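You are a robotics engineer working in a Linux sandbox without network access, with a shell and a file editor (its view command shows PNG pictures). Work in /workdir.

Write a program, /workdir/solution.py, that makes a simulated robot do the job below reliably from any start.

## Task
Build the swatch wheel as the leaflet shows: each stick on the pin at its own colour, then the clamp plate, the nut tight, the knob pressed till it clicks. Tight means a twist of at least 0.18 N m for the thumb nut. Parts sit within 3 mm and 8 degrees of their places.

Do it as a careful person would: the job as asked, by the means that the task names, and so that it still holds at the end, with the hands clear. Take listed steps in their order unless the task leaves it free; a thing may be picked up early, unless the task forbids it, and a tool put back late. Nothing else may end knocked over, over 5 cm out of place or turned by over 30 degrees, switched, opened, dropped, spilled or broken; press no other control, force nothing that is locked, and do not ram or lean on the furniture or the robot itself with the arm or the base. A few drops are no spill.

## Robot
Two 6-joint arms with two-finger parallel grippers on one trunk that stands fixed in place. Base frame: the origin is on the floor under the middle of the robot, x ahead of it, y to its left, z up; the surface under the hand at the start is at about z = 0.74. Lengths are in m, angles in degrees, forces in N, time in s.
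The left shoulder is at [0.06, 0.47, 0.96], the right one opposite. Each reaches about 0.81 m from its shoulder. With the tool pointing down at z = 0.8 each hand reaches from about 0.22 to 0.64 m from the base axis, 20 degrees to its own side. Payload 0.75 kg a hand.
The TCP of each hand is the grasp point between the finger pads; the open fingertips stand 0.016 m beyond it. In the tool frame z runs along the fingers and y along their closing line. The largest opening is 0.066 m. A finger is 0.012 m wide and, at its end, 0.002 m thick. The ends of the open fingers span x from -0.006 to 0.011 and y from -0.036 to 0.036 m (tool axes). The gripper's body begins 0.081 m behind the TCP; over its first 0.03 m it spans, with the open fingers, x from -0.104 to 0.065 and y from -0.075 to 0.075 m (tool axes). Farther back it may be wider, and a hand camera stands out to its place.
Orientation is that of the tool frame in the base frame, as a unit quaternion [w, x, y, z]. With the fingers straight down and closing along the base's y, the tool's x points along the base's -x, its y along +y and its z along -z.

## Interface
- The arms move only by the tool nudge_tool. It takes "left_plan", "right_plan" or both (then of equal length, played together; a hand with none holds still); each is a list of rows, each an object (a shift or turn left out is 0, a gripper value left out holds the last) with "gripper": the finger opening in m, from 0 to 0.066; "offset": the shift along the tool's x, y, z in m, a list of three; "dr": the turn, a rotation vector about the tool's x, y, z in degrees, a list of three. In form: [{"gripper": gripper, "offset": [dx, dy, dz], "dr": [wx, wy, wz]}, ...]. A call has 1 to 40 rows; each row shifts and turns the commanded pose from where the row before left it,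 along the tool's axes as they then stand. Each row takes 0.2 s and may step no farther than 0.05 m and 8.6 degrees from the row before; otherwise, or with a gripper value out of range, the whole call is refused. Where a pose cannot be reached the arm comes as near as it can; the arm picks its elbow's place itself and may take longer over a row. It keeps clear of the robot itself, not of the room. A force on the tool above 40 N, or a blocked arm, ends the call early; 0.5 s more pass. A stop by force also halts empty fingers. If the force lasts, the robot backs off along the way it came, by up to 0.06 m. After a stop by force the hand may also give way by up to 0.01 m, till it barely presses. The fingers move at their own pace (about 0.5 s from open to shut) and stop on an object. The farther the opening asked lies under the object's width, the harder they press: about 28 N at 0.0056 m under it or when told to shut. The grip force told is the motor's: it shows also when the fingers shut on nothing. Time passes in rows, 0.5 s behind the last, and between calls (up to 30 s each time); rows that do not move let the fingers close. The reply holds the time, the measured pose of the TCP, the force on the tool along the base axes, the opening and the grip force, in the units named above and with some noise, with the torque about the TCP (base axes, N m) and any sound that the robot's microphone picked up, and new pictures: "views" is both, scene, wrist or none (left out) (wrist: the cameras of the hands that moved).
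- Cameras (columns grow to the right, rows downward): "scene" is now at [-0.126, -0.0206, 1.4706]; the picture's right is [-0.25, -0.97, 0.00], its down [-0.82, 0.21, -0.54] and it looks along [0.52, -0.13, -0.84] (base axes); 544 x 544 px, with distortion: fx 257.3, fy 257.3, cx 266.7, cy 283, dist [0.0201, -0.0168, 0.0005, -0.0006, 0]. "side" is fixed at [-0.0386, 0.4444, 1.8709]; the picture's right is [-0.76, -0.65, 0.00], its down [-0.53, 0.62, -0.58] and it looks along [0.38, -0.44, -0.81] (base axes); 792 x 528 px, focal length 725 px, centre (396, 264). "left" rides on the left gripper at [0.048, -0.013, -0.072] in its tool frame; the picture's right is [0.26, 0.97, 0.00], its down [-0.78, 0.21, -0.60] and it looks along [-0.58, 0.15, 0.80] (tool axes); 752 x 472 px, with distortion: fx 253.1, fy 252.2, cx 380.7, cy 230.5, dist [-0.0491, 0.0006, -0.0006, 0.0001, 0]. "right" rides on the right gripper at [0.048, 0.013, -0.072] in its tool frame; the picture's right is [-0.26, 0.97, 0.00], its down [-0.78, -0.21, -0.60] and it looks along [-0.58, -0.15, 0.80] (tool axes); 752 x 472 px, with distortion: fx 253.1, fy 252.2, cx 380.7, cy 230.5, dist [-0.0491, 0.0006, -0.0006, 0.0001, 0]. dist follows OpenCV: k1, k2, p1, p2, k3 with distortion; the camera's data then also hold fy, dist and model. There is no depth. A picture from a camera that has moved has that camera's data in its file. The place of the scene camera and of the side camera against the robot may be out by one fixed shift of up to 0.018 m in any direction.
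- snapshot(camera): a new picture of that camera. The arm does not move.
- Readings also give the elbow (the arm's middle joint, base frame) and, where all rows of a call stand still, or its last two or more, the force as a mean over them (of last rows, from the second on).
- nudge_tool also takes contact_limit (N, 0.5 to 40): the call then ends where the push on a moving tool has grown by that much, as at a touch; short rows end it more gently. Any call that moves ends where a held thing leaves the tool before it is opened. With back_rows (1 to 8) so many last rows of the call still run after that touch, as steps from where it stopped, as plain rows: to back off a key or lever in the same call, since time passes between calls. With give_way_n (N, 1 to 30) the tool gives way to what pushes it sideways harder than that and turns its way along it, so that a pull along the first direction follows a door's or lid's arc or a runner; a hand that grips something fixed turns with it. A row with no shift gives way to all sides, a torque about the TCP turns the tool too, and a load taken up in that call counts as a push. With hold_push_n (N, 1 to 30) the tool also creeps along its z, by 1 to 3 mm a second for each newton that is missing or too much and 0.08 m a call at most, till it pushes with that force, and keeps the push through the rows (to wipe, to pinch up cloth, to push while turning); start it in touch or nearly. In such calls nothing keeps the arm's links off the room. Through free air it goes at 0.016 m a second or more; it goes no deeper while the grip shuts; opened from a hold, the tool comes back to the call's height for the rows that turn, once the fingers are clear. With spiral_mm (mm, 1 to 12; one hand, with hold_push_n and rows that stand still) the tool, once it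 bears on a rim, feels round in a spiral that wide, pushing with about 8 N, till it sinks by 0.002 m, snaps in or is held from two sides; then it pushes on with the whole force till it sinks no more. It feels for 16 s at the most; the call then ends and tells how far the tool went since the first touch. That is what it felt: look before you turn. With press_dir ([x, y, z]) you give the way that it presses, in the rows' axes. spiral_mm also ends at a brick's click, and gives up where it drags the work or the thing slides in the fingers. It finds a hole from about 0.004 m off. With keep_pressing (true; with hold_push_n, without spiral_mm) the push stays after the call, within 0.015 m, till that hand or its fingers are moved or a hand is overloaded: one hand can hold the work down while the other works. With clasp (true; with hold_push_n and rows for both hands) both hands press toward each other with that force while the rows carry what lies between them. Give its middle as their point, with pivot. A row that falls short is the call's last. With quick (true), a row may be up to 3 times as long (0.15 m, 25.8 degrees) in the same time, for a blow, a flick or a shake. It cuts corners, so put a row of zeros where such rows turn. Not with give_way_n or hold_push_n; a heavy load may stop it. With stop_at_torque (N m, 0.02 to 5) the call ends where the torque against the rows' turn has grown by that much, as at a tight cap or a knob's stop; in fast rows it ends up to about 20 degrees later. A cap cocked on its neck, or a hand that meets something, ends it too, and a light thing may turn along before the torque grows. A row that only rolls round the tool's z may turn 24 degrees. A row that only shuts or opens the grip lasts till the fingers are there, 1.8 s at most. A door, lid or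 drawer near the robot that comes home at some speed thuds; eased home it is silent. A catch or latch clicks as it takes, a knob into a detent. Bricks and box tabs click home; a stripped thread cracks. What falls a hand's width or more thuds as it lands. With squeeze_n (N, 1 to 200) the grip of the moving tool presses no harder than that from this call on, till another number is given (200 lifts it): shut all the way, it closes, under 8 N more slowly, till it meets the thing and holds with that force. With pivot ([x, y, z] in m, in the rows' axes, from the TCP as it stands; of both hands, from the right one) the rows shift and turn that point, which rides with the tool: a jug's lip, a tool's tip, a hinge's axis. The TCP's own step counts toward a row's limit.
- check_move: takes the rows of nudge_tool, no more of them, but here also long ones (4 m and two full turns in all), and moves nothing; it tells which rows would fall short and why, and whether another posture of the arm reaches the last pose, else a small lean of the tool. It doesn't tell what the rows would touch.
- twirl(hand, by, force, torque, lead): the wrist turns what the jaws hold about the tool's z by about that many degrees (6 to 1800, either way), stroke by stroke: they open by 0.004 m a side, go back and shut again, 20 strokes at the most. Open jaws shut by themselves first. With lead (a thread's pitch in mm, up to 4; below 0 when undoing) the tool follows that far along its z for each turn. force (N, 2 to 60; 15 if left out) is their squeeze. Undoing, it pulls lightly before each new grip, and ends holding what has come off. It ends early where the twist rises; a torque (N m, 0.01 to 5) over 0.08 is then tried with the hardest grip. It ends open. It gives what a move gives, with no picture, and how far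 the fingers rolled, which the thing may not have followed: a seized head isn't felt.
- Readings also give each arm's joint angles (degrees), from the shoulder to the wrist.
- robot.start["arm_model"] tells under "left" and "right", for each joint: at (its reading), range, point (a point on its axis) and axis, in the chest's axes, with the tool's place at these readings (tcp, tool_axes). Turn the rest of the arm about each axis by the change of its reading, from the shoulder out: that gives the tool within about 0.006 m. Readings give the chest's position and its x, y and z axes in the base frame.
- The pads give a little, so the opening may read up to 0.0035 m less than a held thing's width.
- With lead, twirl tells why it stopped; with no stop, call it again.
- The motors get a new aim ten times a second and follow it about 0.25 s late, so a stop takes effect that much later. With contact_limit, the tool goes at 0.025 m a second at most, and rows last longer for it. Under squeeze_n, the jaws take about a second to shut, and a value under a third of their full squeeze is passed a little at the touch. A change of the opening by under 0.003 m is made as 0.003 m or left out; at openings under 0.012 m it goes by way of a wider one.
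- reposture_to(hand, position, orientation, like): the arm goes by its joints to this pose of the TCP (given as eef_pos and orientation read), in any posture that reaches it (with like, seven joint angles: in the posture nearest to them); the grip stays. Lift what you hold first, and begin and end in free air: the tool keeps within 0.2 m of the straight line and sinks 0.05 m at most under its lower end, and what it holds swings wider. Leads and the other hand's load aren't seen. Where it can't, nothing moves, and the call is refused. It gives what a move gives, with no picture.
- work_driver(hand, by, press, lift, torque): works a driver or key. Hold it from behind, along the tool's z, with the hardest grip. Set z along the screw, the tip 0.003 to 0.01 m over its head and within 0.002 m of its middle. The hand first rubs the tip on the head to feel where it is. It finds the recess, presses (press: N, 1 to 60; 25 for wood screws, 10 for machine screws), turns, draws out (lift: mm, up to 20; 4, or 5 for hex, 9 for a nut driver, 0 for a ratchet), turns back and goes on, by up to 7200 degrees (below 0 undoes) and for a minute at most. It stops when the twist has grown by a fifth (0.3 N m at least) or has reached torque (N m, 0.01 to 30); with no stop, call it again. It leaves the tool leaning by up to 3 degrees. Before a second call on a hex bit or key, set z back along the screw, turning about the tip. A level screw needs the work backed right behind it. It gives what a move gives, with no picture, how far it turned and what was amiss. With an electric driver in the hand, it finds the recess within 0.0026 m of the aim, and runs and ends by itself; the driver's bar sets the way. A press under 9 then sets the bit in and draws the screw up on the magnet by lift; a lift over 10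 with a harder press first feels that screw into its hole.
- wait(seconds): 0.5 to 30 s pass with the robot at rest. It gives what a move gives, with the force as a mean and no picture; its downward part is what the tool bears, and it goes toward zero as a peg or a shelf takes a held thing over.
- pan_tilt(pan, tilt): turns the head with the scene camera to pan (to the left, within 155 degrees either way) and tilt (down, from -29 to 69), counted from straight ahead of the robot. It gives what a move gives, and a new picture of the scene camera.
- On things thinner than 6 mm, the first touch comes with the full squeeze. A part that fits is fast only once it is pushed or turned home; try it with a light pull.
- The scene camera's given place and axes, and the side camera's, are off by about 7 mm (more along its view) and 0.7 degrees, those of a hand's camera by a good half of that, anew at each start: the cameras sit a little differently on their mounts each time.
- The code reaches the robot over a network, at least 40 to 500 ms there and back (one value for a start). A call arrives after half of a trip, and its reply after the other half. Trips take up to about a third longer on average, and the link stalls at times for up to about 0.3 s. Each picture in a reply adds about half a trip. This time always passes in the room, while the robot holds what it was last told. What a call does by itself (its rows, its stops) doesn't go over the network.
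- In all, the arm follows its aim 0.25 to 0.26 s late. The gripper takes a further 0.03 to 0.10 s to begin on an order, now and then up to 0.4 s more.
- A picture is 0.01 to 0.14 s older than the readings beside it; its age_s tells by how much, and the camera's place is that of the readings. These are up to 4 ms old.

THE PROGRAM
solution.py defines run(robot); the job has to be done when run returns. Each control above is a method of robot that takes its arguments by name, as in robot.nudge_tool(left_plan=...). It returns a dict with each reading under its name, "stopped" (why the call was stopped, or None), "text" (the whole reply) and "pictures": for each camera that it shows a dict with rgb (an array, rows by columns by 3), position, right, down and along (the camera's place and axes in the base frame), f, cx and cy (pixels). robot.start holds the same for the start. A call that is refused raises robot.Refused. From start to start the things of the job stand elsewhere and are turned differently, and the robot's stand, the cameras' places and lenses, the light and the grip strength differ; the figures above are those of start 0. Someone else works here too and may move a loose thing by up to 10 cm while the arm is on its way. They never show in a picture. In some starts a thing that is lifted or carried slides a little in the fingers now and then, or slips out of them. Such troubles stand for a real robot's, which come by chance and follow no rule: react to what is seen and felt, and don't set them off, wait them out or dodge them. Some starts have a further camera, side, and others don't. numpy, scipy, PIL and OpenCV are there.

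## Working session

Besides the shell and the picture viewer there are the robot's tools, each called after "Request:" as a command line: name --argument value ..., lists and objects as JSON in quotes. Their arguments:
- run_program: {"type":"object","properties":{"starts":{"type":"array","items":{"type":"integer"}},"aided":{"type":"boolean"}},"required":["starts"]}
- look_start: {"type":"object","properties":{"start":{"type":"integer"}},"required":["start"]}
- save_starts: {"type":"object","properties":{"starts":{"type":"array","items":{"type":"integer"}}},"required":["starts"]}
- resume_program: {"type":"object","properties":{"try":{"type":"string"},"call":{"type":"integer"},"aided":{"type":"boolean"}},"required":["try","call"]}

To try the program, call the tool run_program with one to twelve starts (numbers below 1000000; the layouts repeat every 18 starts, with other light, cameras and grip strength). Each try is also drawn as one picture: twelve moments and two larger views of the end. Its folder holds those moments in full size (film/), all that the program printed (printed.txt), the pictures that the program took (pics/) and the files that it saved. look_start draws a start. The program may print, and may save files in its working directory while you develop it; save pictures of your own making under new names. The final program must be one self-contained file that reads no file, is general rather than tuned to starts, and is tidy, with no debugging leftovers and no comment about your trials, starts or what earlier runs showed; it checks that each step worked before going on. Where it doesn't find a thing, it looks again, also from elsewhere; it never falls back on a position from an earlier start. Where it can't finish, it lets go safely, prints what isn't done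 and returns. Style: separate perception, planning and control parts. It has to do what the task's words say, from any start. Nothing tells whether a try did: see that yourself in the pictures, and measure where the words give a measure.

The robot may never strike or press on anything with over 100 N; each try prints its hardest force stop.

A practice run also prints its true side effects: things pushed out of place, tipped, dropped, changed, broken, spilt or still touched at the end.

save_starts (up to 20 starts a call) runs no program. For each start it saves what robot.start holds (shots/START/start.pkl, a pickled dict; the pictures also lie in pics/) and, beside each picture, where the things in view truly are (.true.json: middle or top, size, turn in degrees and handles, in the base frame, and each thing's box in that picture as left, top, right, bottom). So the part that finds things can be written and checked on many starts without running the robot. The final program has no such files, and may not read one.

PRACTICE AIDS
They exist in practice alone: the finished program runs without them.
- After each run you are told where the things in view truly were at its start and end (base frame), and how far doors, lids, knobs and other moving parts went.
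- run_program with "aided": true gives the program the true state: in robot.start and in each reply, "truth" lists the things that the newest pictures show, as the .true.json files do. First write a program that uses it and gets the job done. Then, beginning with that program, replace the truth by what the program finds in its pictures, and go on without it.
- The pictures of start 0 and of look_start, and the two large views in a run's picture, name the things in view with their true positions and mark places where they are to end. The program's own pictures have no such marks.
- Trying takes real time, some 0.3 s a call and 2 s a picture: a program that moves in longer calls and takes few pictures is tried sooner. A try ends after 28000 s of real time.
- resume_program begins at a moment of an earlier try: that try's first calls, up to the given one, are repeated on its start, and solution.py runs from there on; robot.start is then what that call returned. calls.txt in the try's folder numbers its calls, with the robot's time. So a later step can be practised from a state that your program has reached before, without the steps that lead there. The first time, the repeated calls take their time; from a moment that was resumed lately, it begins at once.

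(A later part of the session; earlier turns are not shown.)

```bash
cd /workdir && cat src/e_arm.py src/f_bench.py src/g_job.py
```

```text
# ======================================================================================
# Control: one arm with its hand and camera
# ======================================================================================

class Mishap(Exception):
    """A step went wrong in a way that another attempt may mend."""


class Arm:
    """Moves are given as true tool poses.

    The joints stick within a dead band, so each command leads its goal by what the joints
    trail in that direction. The readings are turned against the truth by a few degrees;
    that skew is measured from what the camera sees.
    """

    TRAIL = np.array([[-0.1, -2.6, -0.7, -0.2, -0.2, -0.25], [0.1, -0.45, 0.0, 0.25, 0.15, 0.25]])
    DRIFT = np.array([0.15, 0.9, 0.4, 0.3, 0.3, 0.3])
    RUN_UP = np.array([0.6, 0.9, 1.3, 0.9, -1.6, 1.2])

    def __init__(self, robot, side):
        self.robot, self.side, self.sign = robot, side, 1 if side == "left" else -1
        self.held, self.hold = None, None
        self.kin = Kinematics(robot.start, side)
        self.skew, self.gain, self.trail = np.zeros(3), 1.0, self.TRAIL.copy()
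        self._read(robot.start)
        self.aim = self.reading
        self.mount = inverse(self.reading) @ camera_pose(robot.start["pictures"][side])

    # ---- Readings

    def _read(self, reply):
        self.reading = quaternion_pose(reply[self.side + "_eef_pos"], reply[self.side + "_orientation"])
        angles = np.array(reply[self.side + "_joint angles"])[self.kin.JOINTS]
        q = self.kin.solve(self.reading, angles)
        self.q = q if q is not None and np.abs(q - angles).max() < 3 else angles
        self.gap = reply[self.side + "_finger_gap"]
        self.squeeze = reply[self.side + "_grasp_force"]

    def _skew_at(self, position):
        return rot([0, 0, self.kin.bearing(position)]) @ self.skew

    @property
    def pose(self):
        return displaced(self.reading, 0, self._skew_at(self.reading[:3, 3]))

    def as_read(self, t):
        return displaced(t, 0, -self._skew_at(t[:3, 3]))

    def level_by(self, t):
        """Corrects the skew by a thing that is known to stand level, and gives that thing's pose anew."""
        in_tool = inverse(self.pose) @ t
        self.skew += rot([0, 0, -self.kin.bearing(self.reading[:3, 3])]) @ rotvec(righting(t[:3, 2]))
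        t = self.pose @ in_tool
        return flat(t[:3, 3], heading(t[:3, 0]))

    def room(self, t):
        return self.kin.room(self.as_read(t))

    def call(self, name, **arguments):
        try:
            reply = getattr(self.robot, name)(**arguments)
        except self.robot.Refused as refusal:
            raise Mishap(f"{name} was refused: {refusal}")
        if self.side + "_eef_pos" in reply:
            self._read(reply)
        if reply["stopped"] or "out of reach" in reply["text"]:
            self.aim = self.reading
        return reply

    def picture(self):
        return self.call("snapshot", camera=self.side)["pictures"][self.side]

    def look(self):
        t = self.pose
        view = View(self.picture(), t @ self.mount, self.gain)
        return view.behind(*(apply(t, solid) for solid in finger_solids(self.gap)))

    def as_now(self, view):
        """The latest view, placed by the skew as it has been corrected since."""
        return view.placed(self.pose @ self.mount)

    # ---- Moves

    def _joints_for(self, t):
        q = self.kin.posture(self.as_read(t))
        if q is None or (q < self.kin.range[:, 0]).any() or (q > self.kin.range[:, 1]).any():
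            raise Mishap("a place is out of reach")
        return q

    def _line(self, start, end, step):
        """Postures that take the tool straight from one posture to another."""
        a, b = self.kin.forward(start), self.kin.forward(end)
        rolled = self.kin.forward(np.r_[end[:5], start[5]])
        swing = abs(end[5] - start[5]) + norm(difference(rolled, a)[1])
        count = int(np.ceil(max(norm(b[:3, 3] - a[:3, 3]) / step, swing / 8.0, 1)))
        path = []
        for share in np.arange(1, count) / count:
            q = start + share * (end - start)
            straight = self.kin.solve(pose(self.kin.forward(q)[:3, :3], a[:3, 3] + share * (b - a)[:3, 3]), q)
            path.append(q if straight is None else straight)
        return path + [end]

    def _rows(self, commands):
        rows = []
        for command in commands:
            move, rotation = difference(command, self.aim)
            count = int(np.ceil(max(norm(move) / 0.049, norm(rotation) / 8.5, 1)))
            for _ in range(count):
                before, self.aim = self.aim, displaced(self.aim, move / count, rotation / count)
                step = inverse(before) @ self.aim
                rows.append({"offset": step[:3, 3].tolist(), "dr": rotvec(step).tolist()})
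        return rows

    def send(self, rows, **options):
        for first in range(0, len(rows), 40):
            reply = self.call("nudge_tool", **{self.side + "_plan": rows[first:first + 40]}, **options)
            if reply["stopped"]:
                raise Mishap(reply["stopped"])
        return reply

    def _drive(self, path, gap=None):
        """Runs through postures; where a joint turns about, its slack is taken up first."""
        q, commands = self.q, []
        commanded = self.kin.solve(self.aim, q)
        lead = self.trail.mean(0) if commanded is None else commanded - q
        for goal in path:
            step = goal - q
            needed = np.where(np.abs(step) > 0.03, np.where(step > 0, self.trail[1], self.trail[0]), lead)
            if not commands and np.abs(needed - lead).max() > 0.5:
                commands.append(q + lead + 0.85 * (needed - lead))
            q, lead = goal, needed
            commands.append(q + lead)
        limits = self.kin.range + [0.05, -0.05]
        rows = self._rows([self.kin.forward(np.clip(c, limits[:, 0], limits[:, 1])) for c in commands])
        if gap is not None:
            rows[0]["gripper"] = gap
        return self.send(rows + [{}])

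    def _path(self, targets, step):
        path = [self.q]
        for target in targets:
            path += self._line(path[-1], self._joints_for(target), step)
        return path[1:]

    def move(self, *targets, step=0.04, gap=None):
        """Goes straight from target to target."""
        return self._drive(self._path(targets, step), gap)

    def nudge(self, move, step=0.004, **options):
        """Shifts the command as it stands, so that the joints stay loaded as they are."""
        count = int(np.ceil(norm(move) / step))
        return self.send(self._rows([displaced(self.aim, move * k / count) for k in range(1, count + 1)]) + [{}],
                         **options)

    def lower(self, target, point=(0, 0, 0), push=5 * MM):
        """Comes down the last of the way in steps, and tells how far short it stayed; push limits the pressing."""
        allowed = self.miss(target, point)[2] + push
        for share in (0.7, 1.0, 1.0):
            height = self.miss(target, point)[2]
            step = min(max(share * height, height - 3 * MM), allowed)
            if height < MM or step < 0.5 * MM:
                break
            self.nudge(-UP * step)
            allowed -= step
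        return self.miss(target, point)[2]

    def rise(self, height):
        self.move(raised(self.pose, height), step=0.015)

    def fly(self, target):
        """Goes up to the travel height, and over to above the target."""
        move, rotation = difference(target, self.pose)
        if norm(move[:2]) < 0.025 and norm(rotation) < 12 and self.pose[2, 3] > target[2, 3] - 0.01:
            return
        if self.pose[2, 3] < TRAVEL_HEIGHT - 0.01:
            self.move(raised(self.pose, min(0.03, TRAVEL_HEIGHT - self.pose[2, 3])), overhead(self, self.pose))
        self.swing(overhead(self, target))

    def swing(self, target):
        """Goes by the joints through free air; this also makes the commanded pose known exactly."""
        q = self._joints_for(target)
        command = self.kin.forward(q + self.trail[(q > self.q).astype(int), np.arange(6)])
        x, y, z, w = Rotation.from_matrix(command[:3, :3]).as_quat()
        reply = self.call("reposture_to", hand=self.side, position=command[:3, 3].tolist(), orientation=[w, x, y, z],
                          like=np.insert(q, 2, 0.0).tolist())
        if reply["stopped"]:
            raise Mishap(reply["stopped"])
        self.aim = command

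    def arrive(self, target, via=(), gap=None, step=0.04):
        """Comes to a pose with each joint from its own fixed side, which makes the end repeatable."""
        goal = self._joints_for(target)
        start = goal - self.RUN_UP
        start[5] = np.clip(start[5], *self.kin.range[5])
        path = self._path(via, step)
        path += self._line(path[-1] if path else self.q, start - 0.2 * self.RUN_UP * [1, 1, 1, 1, 1, 0], step)
        self._drive(path + [start, start + 0.4 * self.RUN_UP, start + 0.75 * self.RUN_UP, goal], gap)
        used = (self.RUN_UP > 0).astype(int), np.arange(6)
        change = self.trail[used] - self.TRAIL[used] + 0.3 * np.clip(goal - self.q, -0.6, 0.6)
        self.trail[used] = self.TRAIL[used] + np.clip(change, -self.DRIFT, self.DRIFT)

    def miss(self, target, point=(0, 0, 0)):
        """How far a point of the tool is from where it would be at the target."""
        return apply(self.pose, point) - apply(target, point)

    def settle(self, target, within, point=(0, 0, 0), tries=5, **options):
        """Arrives again and again, till a point of the tool is that near its place sideways."""
        for _ in range(tries):
            self.arrive(target, **options)
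            options = {}
            miss = self.miss(target, point)
            if norm(miss[:2]) < within and abs(miss[2]) < within + MM:
                break

    # ---- Fingers

    def open(self, gap):
        self.held = None
        for _ in range(4):
            self.send([{"gripper": gap}])
            if abs(self.gap - gap) < 2 * MM:
                return
        raise Mishap("the fingers do not open")

    def close(self):
        self.send([{"gripper": 0.0}])
        for _ in range(3):
            if self.squeeze < 10:
                self.send([{}])

    def grips(self, width):
        return -4.5 * MM < self.gap - width < 2.5 * MM and self.squeeze > 10


# ======================================================================================
# Control: finding, taking and moving things
# ======================================================================================

STICKS = [Stick(colour) for colour in COLOURS]
PLATE, NUT, KNOB = Plate(), Nut(), Knob()
PARTS = STICKS + [PLATE, NUT, KNOB]


class Bench:
    """Both arms, and what is known of the things on the table. One arm works while the other is parked."""

    def __init__(self, robot):
        self.robot = robot
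        self.arms = [Arm(robot, side) for side in ("left", "right")]
        self.working = None
        self.wheel = flat([0.56, 0.0, HUB_HEIGHT])
        self.wheel_seen_by = None
        self.fitted = []        # the names of the parts on the wheel
        self.lying = {}         # the poses of the loose parts, as last seen
        self.hints = {}         # where to begin the search for a part that has gone astray

    def other(self, arm):
        return self.arms[1 - self.arms.index(arm)]

    def nearer_arm(self, point):
        return min(self.arms, key=lambda arm: norm(point - arm.kin.shoulder))

    def travel(self, arm, target):
        if target is None:
            raise Mishap("a place is out of reach")
        if self.working is self.other(arm):
            self.working.fly(parking(self.working))
        self.working = arm
        arm.fly(target)

    def calibrate(self):
        """Measures each camera's place on its hand and the colour of its light, over the bare table."""
        for arm in sorted(self.arms, key=lambda arm: -arm.sign * arm.pose[1, 3]):
            nominal, mounts = arm.mount, [true_mount(self.robot.start["pictures"][arm.side], arm.mount, arm.gap)]
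            arm.open(WIDE_OPEN)
            for y, yaw in ((0.33, 90), (0.4, 120), (0.3, 60)):
                arm.swing(fingers_down([0.33, y * arm.sign, 0.86], yaw * arm.sign))
                picture = arm.picture()
                mounts.append(true_mount(picture, nominal, arm.gap))
                if mounts[-1] is not None:
                    break
            arm.mount = ([nominal] + [mount for mount in mounts if mount is not None])[-1]
            arm.gain = white_balance(picture, arm.pose @ arm.mount)
            arm.fly(parking(arm))

    # ---- The wheel

    def sight_wheel(self, arm, view, span=0.13):
        """Brings the wheel's pose up to date from a view; tells whether it was seen."""
        if arm.held:
            view = view.behind(*arm.held.solids(arm.pose @ arm.hold))
        fit = find_wheel(view, self.wheel, self.fitted) if self.wheel_seen_by else None
        if fit is None or fit.support < 0.75:
            fits = [fit, find_wheel(view, self.wheel, self.fitted, span, 180)]
            fit = max(filter(None, fits), key=lambda fit: fit.support, default=None)
        if fit is None or not sectors_match(view, fit.pose, self.fitted):
            self.wheel_seen_by = None
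            return False
        self.wheel, self.wheel_seen_by = arm.level_by(fit.pose), arm
        return True

    def locate_wheel(self, arm=None):
        """Looks at the wheel with an arm's camera, and searches for it if it is not where it was."""
        for index, spot in enumerate(search_spots(self.wheel[:3, 3])):
            spot = np.r_[spot[:2], self.wheel[2, 3]]
            looker = arm if arm and index == 0 else self.nearer_arm(spot)
            target = viewpoint(looker, spot, 0.21)
            if target is not None:
                self.travel(looker, target)
                self.wheel = flat(spot, heading(self.wheel[:3, 0]))
                if self.sight_wheel(looker, looker.look()):
                    return
        raise Mishap("the wheel is nowhere to be seen")

    def see_wheel(self, arm, view=None):
        """Looks at the wheel from where the arm stands, and else from elsewhere; tells whether it had stayed put."""
        before = self.wheel
        if not self.sight_wheel(arm, view or arm.look()):
            self.locate_wheel(arm)
            return False
        move, rotation = difference(self.wheel, before)
        return norm(move[:2]) < 0.012 and abs(rotation[2]) < 8

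    def move_wheel(self, arm, goal):
        """Draws the wheel by its post to a place, with as many grips as the reach asks for."""
        for _ in range(7):
            if norm((self.wheel[:3, 3] - goal)[:2]) < 0.015:
                return
            if arm.held or post_grip(arm, self.wheel) is None:
                arm = self.other(arm)
            grip = post_grip(arm, self.wheel)
            self.travel(arm, grip)
            arm.move(raised(grip, HOVER + 0.005), gap=0.05)
            if not self.see_wheel(arm) or post_grip(arm, self.wheel) is None:
                continue
            grip = post_grip(arm, self.wheel)
            arm.move(raised(grip, HOVER), gap=0.03)
            arm.move(grip, step=0.015)
            arm.close()
            if arm.grips(2 * POST_RADIUS):
                start, route = arm.pose, drag_route(arm, self.wheel, goal)
                arm.move(*route)
                arm.nudge(-arm.miss(route[-1]) * [1, 1, 0])
                self.wheel, self.wheel_seen_by = displaced(self.wheel, arm.miss(start) * [1, 1, 0]), None
            arm.open(0.03)
            arm.rise(HOVER + 0.005)
            arm.open(WIDE_OPEN)
            self.see_wheel(arm)
        raise Mishap("the wheel does not come to its place")

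    def present_wheel(self, arm, room_at, enough):
        """Sees to it that the wheel stands where an arm has room for the work at hand."""
        for moves in range(5):
            on_bench = abs(self.wheel[0, 3] - BENCH) < 0.035
            if on_bench and room_at(self.wheel) >= (enough if moves < 2 else 1):
                if self.wheel_seen_by is arm:
                    return
                self.locate_wheel(arm)
            else:
                self.move_wheel(arm, bench_place(arm, self.wheel, room_at))
        if room_at(self.wheel) < 1:
            raise Mishap("the wheel cannot be brought within reach")

    # ---- Loose parts

    def is_loose(self, part, t):
        """False for what is drawn on the leaflet behind the work, or is one of the sticks on their pins."""
        seats = [self.wheel @ seat(name) for name in self.fitted if name in COLOURS and isinstance(part, Stick)]
        taken = any(norm(s[:2, 3] - t[:2, 3]) < 0.012 and norm(difference(s, t)[1]) < 15 for s in seats)
        return not taken and t[0, 3] < 0.69 and TABLE - 0.015 < t[2, 3] < HUB_HEIGHT + 0.04

    def sight(self, part, view, near, span):
        """Notes where a loose part lies if a view shows it; tells whether it does."""
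        levels = [near[2]] + ([HUB_HEIGHT + 3 * MM] if norm((near - self.wheel[:3, 3])[:2]) < span + 0.06 else [])
        for level in levels:
            fit = part.find(view, np.r_[near[:2], level], span)
            if fit and self.is_loose(part, fit.pose):
                self.lying[part] = fit.pose
                return True
        return False

    def locate(self, part):
        """Looks from place after place till the part is found, and notes other parts on the way."""
        trays = [np.array([0.54, y, BOARD + 4 * MM]) for y in (-0.25, 0.25, -0.38, 0.38)]
        first = [self.hints[part]] if part in self.hints else trays
        for swivel in (0, 70):
            for spot in first[:-1] + search_spots(first[-1]):
                if part in self.lying:
                    return
                arm = self.nearer_arm(spot)
                target = viewpoint(arm, spot, 0.22, swivel * arm.sign)
                if target is None:
                    continue
                self.travel(arm, target)
                view = arm.look()
                for sought in PARTS:
                    wanted = sought not in self.lying and sought.name not in self.fitted
                    if wanted and not any(arm.held is sought for arm in self.arms):
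                        self.sight(sought, view, spot, 0.15)
        if part not in self.lying:
            raise Mishap(f"the {part.name} is nowhere to be seen")

    def forget(self, part, place):
        self.lying.pop(part, None)
        self.hints[part] = np.r_[place[:2], BOARD]

    def taker(self, part):
        """The arm that is to take a part."""
        self.locate(part)
        first = self.nearer_arm(self.lying[part][:3, 3])
        for arm in (first, self.other(first)):
            if grip_for(arm, part, self.lying[part]) is not None:
                return arm
        self.forget(part, self.lying[part][:3, 3])
        raise Mishap(f"the {part.name} lies out of reach")

    def approach(self, arm, part):
        """Hovers over a part till it is seen where the hand expects it, and gives the grip."""
        for _ in range(4):
            place = self.lying[part][:3, 3]
            grip = grip_for(arm, part, self.lying[part])
            self.travel(arm, grip)
            arm.arrive(raised(grip, HOVER), gap=WIDE_OPEN)
            view = arm.look()
            if not (self.sight(part, view, place, 0.03) or self.sight(part, view, place, 0.13)):
                break
            anew = grip_for(arm, part, self.lying[part])
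            if anew is not None and norm(anew[:3, 3] - grip[:3, 3]) < 0.015 and norm(difference(anew, grip)[1]) < 12:
                return anew
        self.forget(part, place)
        raise Mishap(f"the {part.name} is not where it was")

    def take(self, arm, part):
        grip = self.approach(arm, part)
        lying = self.lying[part]
        arm.settle(raised(grip, 0.018), 1.6 * MM, tries=3, gap=part.opening)
        arm.lower(grip, push=3 * MM)
        arm.close()
        if not arm.grips(part.width):
            arm.open(part.opening)
            arm.rise(HOVER)
            raise Mishap(f"the fingers missed the {part.name}")
        arm.held, arm.hold = part, expected_hold(part, arm.pose, lying)
        self.forget(part, lying[:3, 3])
        arm.rise(0.03)
        self.check_hold(arm, arm.look())

    def check_hold(self, arm, view):
        """Measures anew how the part sits in the fingers, where it may have slid or tipped."""
        part = arm.held
        if not arm.grips(part.width):
            raise Mishap(f"the {part.name} has slipped out")
        hold = held_pose(view, part, arm.pose, arm.hold)
        if hold is not None:
            arm.hold = hold
        return hold is not None

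    def set_down(self, arm):
        """Lays what the hand holds on a free spot of the table, close to its arm."""
        part = arm.held
        others = np.array([t[:3, 3] for t in self.lying.values()] + [self.wheel[:3, 3]])
        spots = [np.array([x, y * arm.sign, TABLE]) for x, y in ((0.37, 0.27), (0.36, 0.36), (0.28, 0.24))]
        spot = max(spots, key=lambda spot: min(norm((others - spot)[:, :2]).min(), 0.08))
        yaw = upright_hold(arm, spot, arm.hold)
        if yaw is None:
            raise Mishap(f"there is no place to lay the {part.name} down")
        target = flat(spot, yaw) @ inverse(arm.hold)
        self.travel(arm, target)
        arm.arrive(raised(target, 0.015))
        arm.lower(raised(target, -4 * MM), push=3 * MM)
        self.lying[part] = arm.pose @ arm.hold
        arm.open(part.opening)
        arm.rise(HOVER)


# ======================================================================================
# The job
# ======================================================================================

class Job(Bench):

    def holder(self, part):
        return next((arm for arm in self.arms if arm.held is part), None)

    # ---- Sticks

    def fit_stick(self, stick):
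        arm = self.holder(stick)
        if arm is None:
            arm = self.taker(stick)
            hold = expected_hold(stick, grip_for(arm, stick, self.lying[stick]), self.lying[stick])
            self.present_wheel(arm, lambda wheel: seat_room(arm, wheel, stick.name, hold), 8)
            self.take(arm, stick)
        self.hover_stick(arm, stick)
        self.thread_stick(arm, stick)
        arm.open(0.02)
        arm.rise(0.035)
        arm.open(WIDE_OPEN)
        self.confirm_stick(arm, stick)

    def over_seat(self, arm, height):
        return raised(self.wheel @ seat(arm.held.name), height) @ inverse(arm.hold)

    def hover_stick(self, arm, stick):
        for _ in range(4):
            if seat_room(arm, self.wheel, stick.name, arm.hold) < 1:
                self.present_wheel(arm, lambda wheel: seat_room(arm, wheel, stick.name, arm.hold), 4)
            self.travel(arm, self.over_seat(arm, 0.025))
            arm.arrive(self.over_seat(arm, 0.025))
            view = arm.look()
            self.check_hold(arm, view)
            if self.see_wheel(arm, view) and seat_room(arm, self.wheel, stick.name, arm.hold) >= 1:
                return
        raise Mishap("the wheel does not stay under the hand")

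    def stick_offset(self, arm):
        """Where the held stick's hole is seen to be, in the frame of its seat."""
        view = arm.look()
        self.check_hold(arm, view)
        if not self.see_wheel(arm, view):
            raise Mishap("the wheel has moved")
        return (inverse(self.wheel @ seat(arm.held.name)) @ arm.pose @ arm.hold)[:3, 3]

    def thread_stick(self, arm, stick):
        """Brings the hole over the pin and lowers it, again and again till it is seen to be on."""
        clear = PIN_HEIGHT + 3.5 * MM
        arm.arrive(self.over_seat(arm, clear))
        self.stick_offset(arm)
        for _ in range(8):
            hole = arm.hold[:3, 3]
            if norm(arm.miss(self.over_seat(arm, clear), hole)[:2]) > 0.7 * MM:
                arm.settle(self.over_seat(arm, clear), 0.7 * MM, hole)
            arm.lower(self.over_seat(arm, 1.5 * MM), hole)
            offset = self.stick_offset(arm)
            if offset[2] < PIN_HEIGHT - 3.2 * MM and norm(offset[:2]) < 1.8 * MM:
                return
            arm.rise(max(clear - offset[2], 5 * MM))
            arm.arrive(self.over_seat(arm, clear))
        raise Mishap(f"the {stick.name} stick does not go onto its pin")

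    def confirm_stick(self, arm, stick):
        self.fitted.append(stick.name)
        view = arm.look()
        if self.see_wheel(arm, view) and stick_is_seated(arm.as_now(view), self.wheel, stick):
            return
        self.fitted.remove(stick.name)
        self.forget(stick, self.wheel[:3, 3])
        raise Mishap(f"the {stick.name} stick is not on its pin")

    def fit_sticks(self, sticks):
        """One step of the leaflet; an arm does all its sticks before the other takes over."""
        while pending := [stick for stick in sticks if stick.name not in self.fitted]:
            for stick in pending:
                self.persist(self.locate, stick)
            last = self.wheel_seen_by or self.nearer_arm(self.wheel[:3, 3])
            self.persist(self.fit_stick, max(pending, key=lambda s: self.nearer_arm(self.lying[s][:3, 3]) is last))

    # ---- The whole

    def recover(self):
        """After a mishap: notes what has slipped out, and draws the working hand clear."""
        arm = self.working
        if arm is None:
            return
        if arm.held and not arm.grips(arm.held.width):
            self.forget(arm.held, arm.pose[:3, 3])
            arm.held = None
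        if not arm.held:
            arm.open(float(np.clip(arm.gap + 8 * MM, 0.02, WIDE_OPEN)))
        if arm.pose[2, 3] < TRAVEL_HEIGHT - 0.02:
            arm.rise(0.03)

    def persist(self, step, *arguments, tries=6):
        for left in reversed(range(tries)):
            try:
                return step(*arguments)
            except Mishap as mishap:
                if not left:
                    raise
                print(f"Trying again: {mishap}")
            with suppress(Mishap):
                self.recover()

    def build(self):
        self.persist(self.calibrate)
        self.persist(self.locate_wheel)
        self.fit_sticks(STICKS[:5])
        self.fit_sticks(STICKS[5:])
```

```bash
cd /workdir && cat dev/hook.py dev/mk.sh dev/lib.py dev/e8.py dev/v1.py dev/mont.py
```

```text
# ---- development hooks
import pickle,time
np.set_printoptions(precision=4, suppress=True, linewidth=200)
LOG=[]; TRUTH={}; JOB=[]; DEPTH=[0]
_call=Arm.call
def _logged(self,name,**kw):
    r=_call(self,name,**kw)
    keep={k:v for k,v in r.items() if k!='pictures'}
    for t in r.get('truth',[]): TRUTH[t['name']]=t
    j=JOB[0] if JOB else None
    LOG.append(dict(n=len(LOG)+1,name=name,side=self.side,kw=kw,r=keep,pose=self.pose,reading=self.reading,mount=self.mount,gain=self.gain,gap=self.gap,skew=self.skew.copy(),q=self.q,hold=self.hold,held=self.held and self.held.name,
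        wheel=j and j.wheel,fitted=j and list(j.fitted),state=j and pickle.dumps(_state(j))))
    if name!='snapshot':
        qa=self.kin.solve(self.aim,self.q); h=self.side
        extra=[l for l in r['text'].split('\n') if not l.startswith(('clock','left_','right_','chest','head pan','left joints','right joints','truth'))]
        print('  [%d %.0f] %s %s'%(len(LOG),r['clock'],h[0],name[:6] if name!='nudge_tool' else len(kw.get(h+'_plan',[]))),np.round(self.pose[:3,3]*1e3,1),'e',None if qa is None or name=='reposture_to' else np.round(qa-self.q,1),'q',np.round(self.q).astype(int),'F',r[h+'_force'],'g %.1f %.0f'%(self.gap*1e3,self.squeeze),*extra)
    else: print('  [%d] picture'%len(LOG))
    return r
Arm.call=_logged
def _state(j):
    return dict(arms=[{k:(v.name if k=='held' and v else v) for k,v in vars(a).items() if k not in('robot','kin')} for a in j.arms],working=j.working and j.working.side,seen=j.wheel_seen_by and j.wheel_seen_by.side,
        wheel=j.wheel,fitted=j.fitted,lying={p.name:t for p,t in j.lying.items()},hints={p.name:t for p,t in j.hints.items()})
def restore(j,blob):
    s=pickle.loads(blob); P={p.name:p for p in PARTS}; A={a.side:a for a in j.arms}
    for a,d in zip(j.arms,s['arms']): vars(a).update(d); a.held=P.get(a.held)
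    j.working=A.get(s['working']); j.wheel_seen_by=A.get(s['seen']); j.wheel=s['wheel']; j.fitted=s['fitted']; j.lying={P[n]:t for n,t in s['lying'].items()}; j.hints={P[n]:t for n,t in s['hints'].items()}
def show(t): return '%s tilt(%.1f %.1f) yaw %.1f'%(np.round(t[:3,3]*1e3,1),*np.degrees(t[:2,2]),heading(t[:3,0]))
def showfit(f): return None if f is None else '%s s%.2f n%d'%(show(f.pose),f.support,f.count)
def _fmt(x):
    if isinstance(x,Fit): return showfit(x)
    if isinstance(x,np.ndarray): return show(x) if x.shape==(4,4) else str(np.round(x*1e3,1))
    return getattr(x,'name',getattr(x,'side',None)) or (str(x) if isinstance(x,(bool,np.bool_,str,float,type(None))) else '')
def _trace(owner,name,entry=False):
    f=owner[name] if isinstance(owner,dict) else getattr(owner,name,None)
    if f is None: return
    def g(*a,**k):
        tag=' '.join(filter(None,[name]+[_fmt(x) for x in a if not isinstance(x,(float,)) and not(isinstance(x,np.ndarray) and x.ndim==2)]))
        if entry: print('#',tag)
        r=f(*a,**k)
        if not entry and (r is not None or name!='find'): print('   ',tag,'->',_fmt(r))
        return r
    if isinstance(owner,dict): owner[name]=g
    else: setattr(owner,name,g)
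for n in('find_wheel','held_pose','stick_is_seated'): _trace(globals(),n)
for c in(Stick,RoundPart): _trace(c,'find')
for n in('stick_offset','post_offset','height_on_post'): _trace(Job,n)
for n in('fit_stick','move_wheel','locate_wheel','take','thread_stick','recover','set_down','fit_plate','fit_nut','fit_knob','tighten','press_knob','slip_on'): _trace(Job,n,True)
_init=Job.__init__
def _jinit(self,robot): _init(self,robot); JOB[:]=[self]
Job.__init__=_jinit
_run=run
def run(robot):
    try: _run(robot)
    finally:
        pickle.dump(LOG,open('log.pkl','wb'))
#!/bin/bash
# mk.sh [experiment]: development build with hooks
cd /workdir; cat src/[a-e]*.py $(ls src/[f-z]*.py 2>/dev/null) $1 dev/hook.py > solution.py; python3 -c "import ast;ast.parse(open('solution.py').read())"
import glob,json,pickle,time,sys,os
for _f in sorted(glob.glob('/workdir/src/[a-d]*.py')): exec(compile(open(_f).read(),_f,'exec'))
np.set_printoptions(precision=4, suppress=True, linewidth=170)
def load(path):
    d=json.load(open(path[:-4]+'.json')); d['rgb']=cv2.imread(path)[:,:,::-1].copy(); return d
def shot(i): return pickle.load(open(f'/workdir/shots/{i}/start.pkl','rb'))
def tool_of(r,h): return quaternion_pose(r[h+'_eef_pos'],r[h+'_orientation'])
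def draw(view,items,box=None,sc=3):
    im=np.clip(view.rgb,0,255).astype(np.uint8); im=cv2.resize(im,None,fx=sc,fy=sc,interpolation=cv2.INTER_CUBIC)
    for pts,col in items:
        for u in view.project(np.asarray(pts)): 
            if abs(u).max()<5000: cv2.circle(im,tuple(int(round(v*16)) for v in (u+0.5)*sc-0.5),int(10*sc**.5),col,-1,cv2.LINE_AA,4)
    if box is not None: im=im[max(0,box[1]*sc):box[3]*sc,max(0,box[0]*sc):box[2]*sc]
    return im
def save(name,ims,cols=1):
    H=max(i.shape[0] for i in ims);W=max(i.shape[1] for i in ims)
    ims=[cv2.copyMakeBorder(np.clip(i,0,255).astype(np.uint8),0,H-i.shape[0],0,W-i.shape[1],0) for i in ims]
    while len(ims)%cols: ims.append(np.zeros_like(ims[0]))
    cv2.imwrite(name,np.vstack([np.hstack(ims[i:i+cols]) for i in range(0,len(ims),cols)])[:,:,::-1])
def show(t): return '%s tilt(%.1f %.1f) yaw %.1f'%(np.round(t[:3,3]*1e3,1),*np.degrees(t[:2,2]),heading(t[:3,0]))
def views(run):
    """picture file number -> (view with finger screens, log entry)"""
    L=[e for e in pickle.load(open(run+'/log.pkl','rb')) if e['name']=='snapshot']
    F=[f for f in sorted(glob.glob(run+'/pics/*.png'),key=lambda f:int(os.path.basename(f).split('_')[0])) if not os.path.basename(f).startswith('000')]
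    class D(dict):
        def __missing__(s,k):
            f,e=s.src[k]; v=View(load(f),e['pose']@e['mount'],e['gain']).behind(*(apply(e['pose'],x) for x in finger_solids(e['gap']))); v.e=e; s[k]=v; return v
    d=D(); d.src={int(os.path.basename(f).split('_')[0]):(f,e) for f,e in zip(F,L)}; return d


def run(robot):
    Job(robot).build()
import pickle,sys
L=pickle.load(open(sys.argv[1]+'/log.pkl','rb'))
last={}
for e in L:
    for t in e['r'].get('truth',[]):
        if t['name'] in sys.argv[2:]:
            k=(t['centre'],t['yaw'],t['tilt'])
            if last.get(t['name'])!=k: print(e['n'],t['name'],k); last[t['name']]=k
import sys,cv2,numpy as np
# mont.py out cols scale rot180 files...
out,cols,sc,rot=sys.argv[1],int(sys.argv[2]),float(sys.argv[3]),int(sys.argv[4])
ims=[]
for f in sys.argv[5:]:
    crop=None
    if ':' in f: f,c=f.split(':'); crop=[int(x) for x in c.split(',')]
    im=cv2.imread(f)
    if crop: im=im[crop[1]:crop[3],crop[0]:crop[2]]
    if rot: im=im[::-1,::-1]
    im=cv2.resize(im,None,fx=sc,fy=sc,interpolation=cv2.INTER_CUBIC if sc>=1 else cv2.INTER_AREA)
    cv2.putText(im,f.split('/')[-1][:-4],(4,14),0,0.5,(0,255,255),1); ims.append(im)
H=max(i.shape[0] for i in ims);W=max(i.shape[1] for i in ims)
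ims=[cv2.copyMakeBorder(i,0,H-i.shape[0],0,W-i.shape[1],0) for i in ims]
while len(ims)%cols: ims.append(np.zeros_like(ims[0]))
cv2.imwrite(out,np.vstack([np.hstack(ims[i:i+cols]) for i in range(0,len(ims),cols)]))
```

Request:
run_program --starts '[4]' --aided true

```text
start 4: the program ran to its end; ended at 624 s after 439 calls; force stops 0; side effects: none; picture: runs/012_start4/film.png
truly, at the start (base frame, m): swatch wheel base middle [0.57, -0.015, 0.784], turned -88.0 degrees; swatch stick middle [0.508, -0.256, 0.759], turned -179.0 degrees; swatch stick middle [0.496, 0.295, 0.759], turned 180.0 degrees; swatch stick middle [0.507, -0.186, 0.759], turned -179.0 degrees; swatch stick middle [0.496, 0.225, 0.759], turned 180.0 degrees; swatch stick middle [0.509, -0.326, 0.759], turned -179.0 degrees; swatch stick middle [0.496, 0.33, 0.759], turned 180.0 degrees; swatch stick middle [0.507, -0.221, 0.759], turned -179.0 degrees; swatch stick middle [0.496, 0.19, 0.759], turned 180.0 degrees; swatch stick middle [0.508, -0.291, 0.759], turned -179.0 degrees; swatch stick middle [0.496, 0.26, 0.759], turned 180.0 degrees; clamp plate middle [0.627, 0.232, 0.756], turned 88.0 degrees; thumb nut middle [0.62, -0.188, 0.752], turned -152.0 degrees; gem knob middle [0.576, -0.41, 0.752], turned -26.0 degrees; left swatch board middle [0.545, 0.26, 0.748], turned -90.0 degrees; right swatch board middle [0.557, -0.256, 0.748], turned -89.0 degrees
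truly, at the end (base frame, m): swatch wheel base middle [0.315, 0.057, 0.784], turned -116.0 degrees; swatch stick middle [0.377, 0.027, 0.786], turned -27.0 degrees; swatch stick middle [0.451, -0.05, 0.743], turned 1.0 degrees; swatch stick middle [0.305, -0.011, 0.786], turned -99.0 degrees; swatch stick middle [0.376, -0.187, 0.743], turned -64.0 degrees; swatch stick middle [0.247, 0.046, 0.786], turned -170.0 degrees; swatch stick middle [0.253, 0.088, 0.786], turned 154.0 degrees; swatch stick middle [0.282, 0.119, 0.786], turned 118.0 degrees; swatch stick middle [0.324, 0.126, 0.786], turned 83.0 degrees; swatch stick middle [0.363, 0.107, 0.786], turned 45.0 degrees; swatch stick middle [0.382, 0.07, 0.786], turned 11.0 degrees; clamp plate middle [0.627, 0.232, 0.756], turned 88.0 degrees; thumb nut middle [0.621, -0.186, 0.752], turned -152.0 degrees; gem knob middle [0.576, -0.41, 0.752], turned -26.0 degrees; left swatch board middle [0.545, 0.26, 0.748], turned -90.0 degrees; right swatch board middle [0.557, -0.254, 0.748], turned -90.0 degrees
9 0
  [421 602] l 5 [504.2 256.8 767. ] e [ 0.1 -0.3 -0.1 -0.  -0.1  0.3] q [  26   42   84   -1   52 -153] F [2.0, -0.8, 3.4] g 25.9 0
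  [422 603] l 2 [504.  257.3 763.9] e [ 0.2 -0.3 -0.2 -0.   0.   0.3] q [  26   42   84   -1   52 -153] F [0.9, -1.0, 4.1] g 25.9 0
  [423 604] l 1 [503.6 256.6 764.1] e [ 0.  -0.3 -0.2  0.1 -0.1 -0. ] q [  26   42   84   -1   52 -153] F [0.1, -0.6, 2.8] g 9.8 33
  [424 605] l 4 [504.5 256.1 795.5] e [ 0.  -2.4 -0.7  0.2  0.4 -0.3] q [  26   39   84   -1   55 -153] F [1.3, -1.1, -5.1] g 9.8 33
  [425] picture
    held_pose black -> [29.   0.2  8.6] tilt(0.5 0.1) yaw -179.9
  [426 607] l 4 [505.1 255.4 874.5] e [-0.  -2.8 -0.5  0.1  0.1 -0.3] q [  26   32   80   -1   66 -153] F [0.6, -0.1, -6.0] g 9.8 33
  [427 611] l repost [375.3  66.2 867.3] e None q [52 37 72  0 71 64] F [4.4, -3.6, 0.5] g 9.8 32
  [428 613] l 7 [376.2  66.9 815.4] e [ 0.1 -0.5  0.4  0.3 -0.5  0.2] q [52 40 76  0 62 64] F [1.6, -2.4, 3.1] g 9.8 33
  [429] picture
    held_pose black -> [29.2 -0.1  7. ] tilt(-0.1 0.1) yaw -179.6
    find_wheel -> [311.4  51.8 781.9] tilt(0.5 0.7) yaw -25.1 s0.88 n99
# thread_stick left black
  [430 615] l 7 [371.2  64.1 799.2] e [ 0.1 -0.3  0.1  0.3 -0.4  0.1] q [53 41 78  0 59 64] F [2.0, -2.3, 2.7] g 9.8 33
  [431] picture
    held_pose black -> [29.3  0.   7. ] tilt(0.2 0.2) yaw -179.7
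    find_wheel -> [312.   52.5 781.3] tilt(-0.1 -0.2) yaw -25.1 s0.90 n99
    stick_offset left -> [-1.   0.1 10.7]
  [432 617] l 7 [371.7  64.3 798.8] e [ 0.  -0.4  0.1  0.4 -0.3  0.1] q [52 42 77  0 59 64] F [1.8, -1.6, 3.1] g 9.8 33
  [433 618] l 3 [371.8  64.5 792.6] e [ 0.1 -0.3 -0.   0.3 -0.1  0.1] q [52 42 78  0 58 64] F [1.6, -1.7, 4.1] g 9.8 33
  [434 620] l 2 [371.7  64.4 789.6] e [ 0.1 -0.3 -0.   0.3 -0.1  0.1] q [52 43 78  0 58 64] F [1.9, -1.2, 2.9] g 9.8 33
  [435] picture
    held_pose black -> [28.   0.7 11.3] tilt(0.2 0.2) yaw -179.0
    find_wheel -> [311.9  52.6 781.3] tilt(0.1 0.0) yaw -25.1 s0.90 n94
    stick_offset left -> [ 0.9  0.9 -2.9]
  [436 621] l 1 [371.4  64.3 789.3] e [ 0.  -0.3 -0.1  0.3 -0.  -0. ] q [52 43 78  0 58 64] F [0.1, 1.1, 3.0] g 19.8 0
  [437 622] l 5 [370.5  63.9 823.6] e [ 0.  -2.7 -0.6 -0.  -0.   0.1] q [52 39 77  0 63 64] F [0.1, 0.7, -5.4] g 19.8 0
  [438 624] l 1 [370.7  63.6 824.1] e [ 0.1 -2.7 -0.6 -0.1  0.   0.2] q [52 39 77  1 63 63] F [-0.2, 0.6, -5.5] g 65.9 0
  [439] picture
    find_wheel -> [311.6  51.8 781.3] tilt(0.3 0.0) yaw -25.1 s0.92 n123
    stick_is_seated black -> True
```

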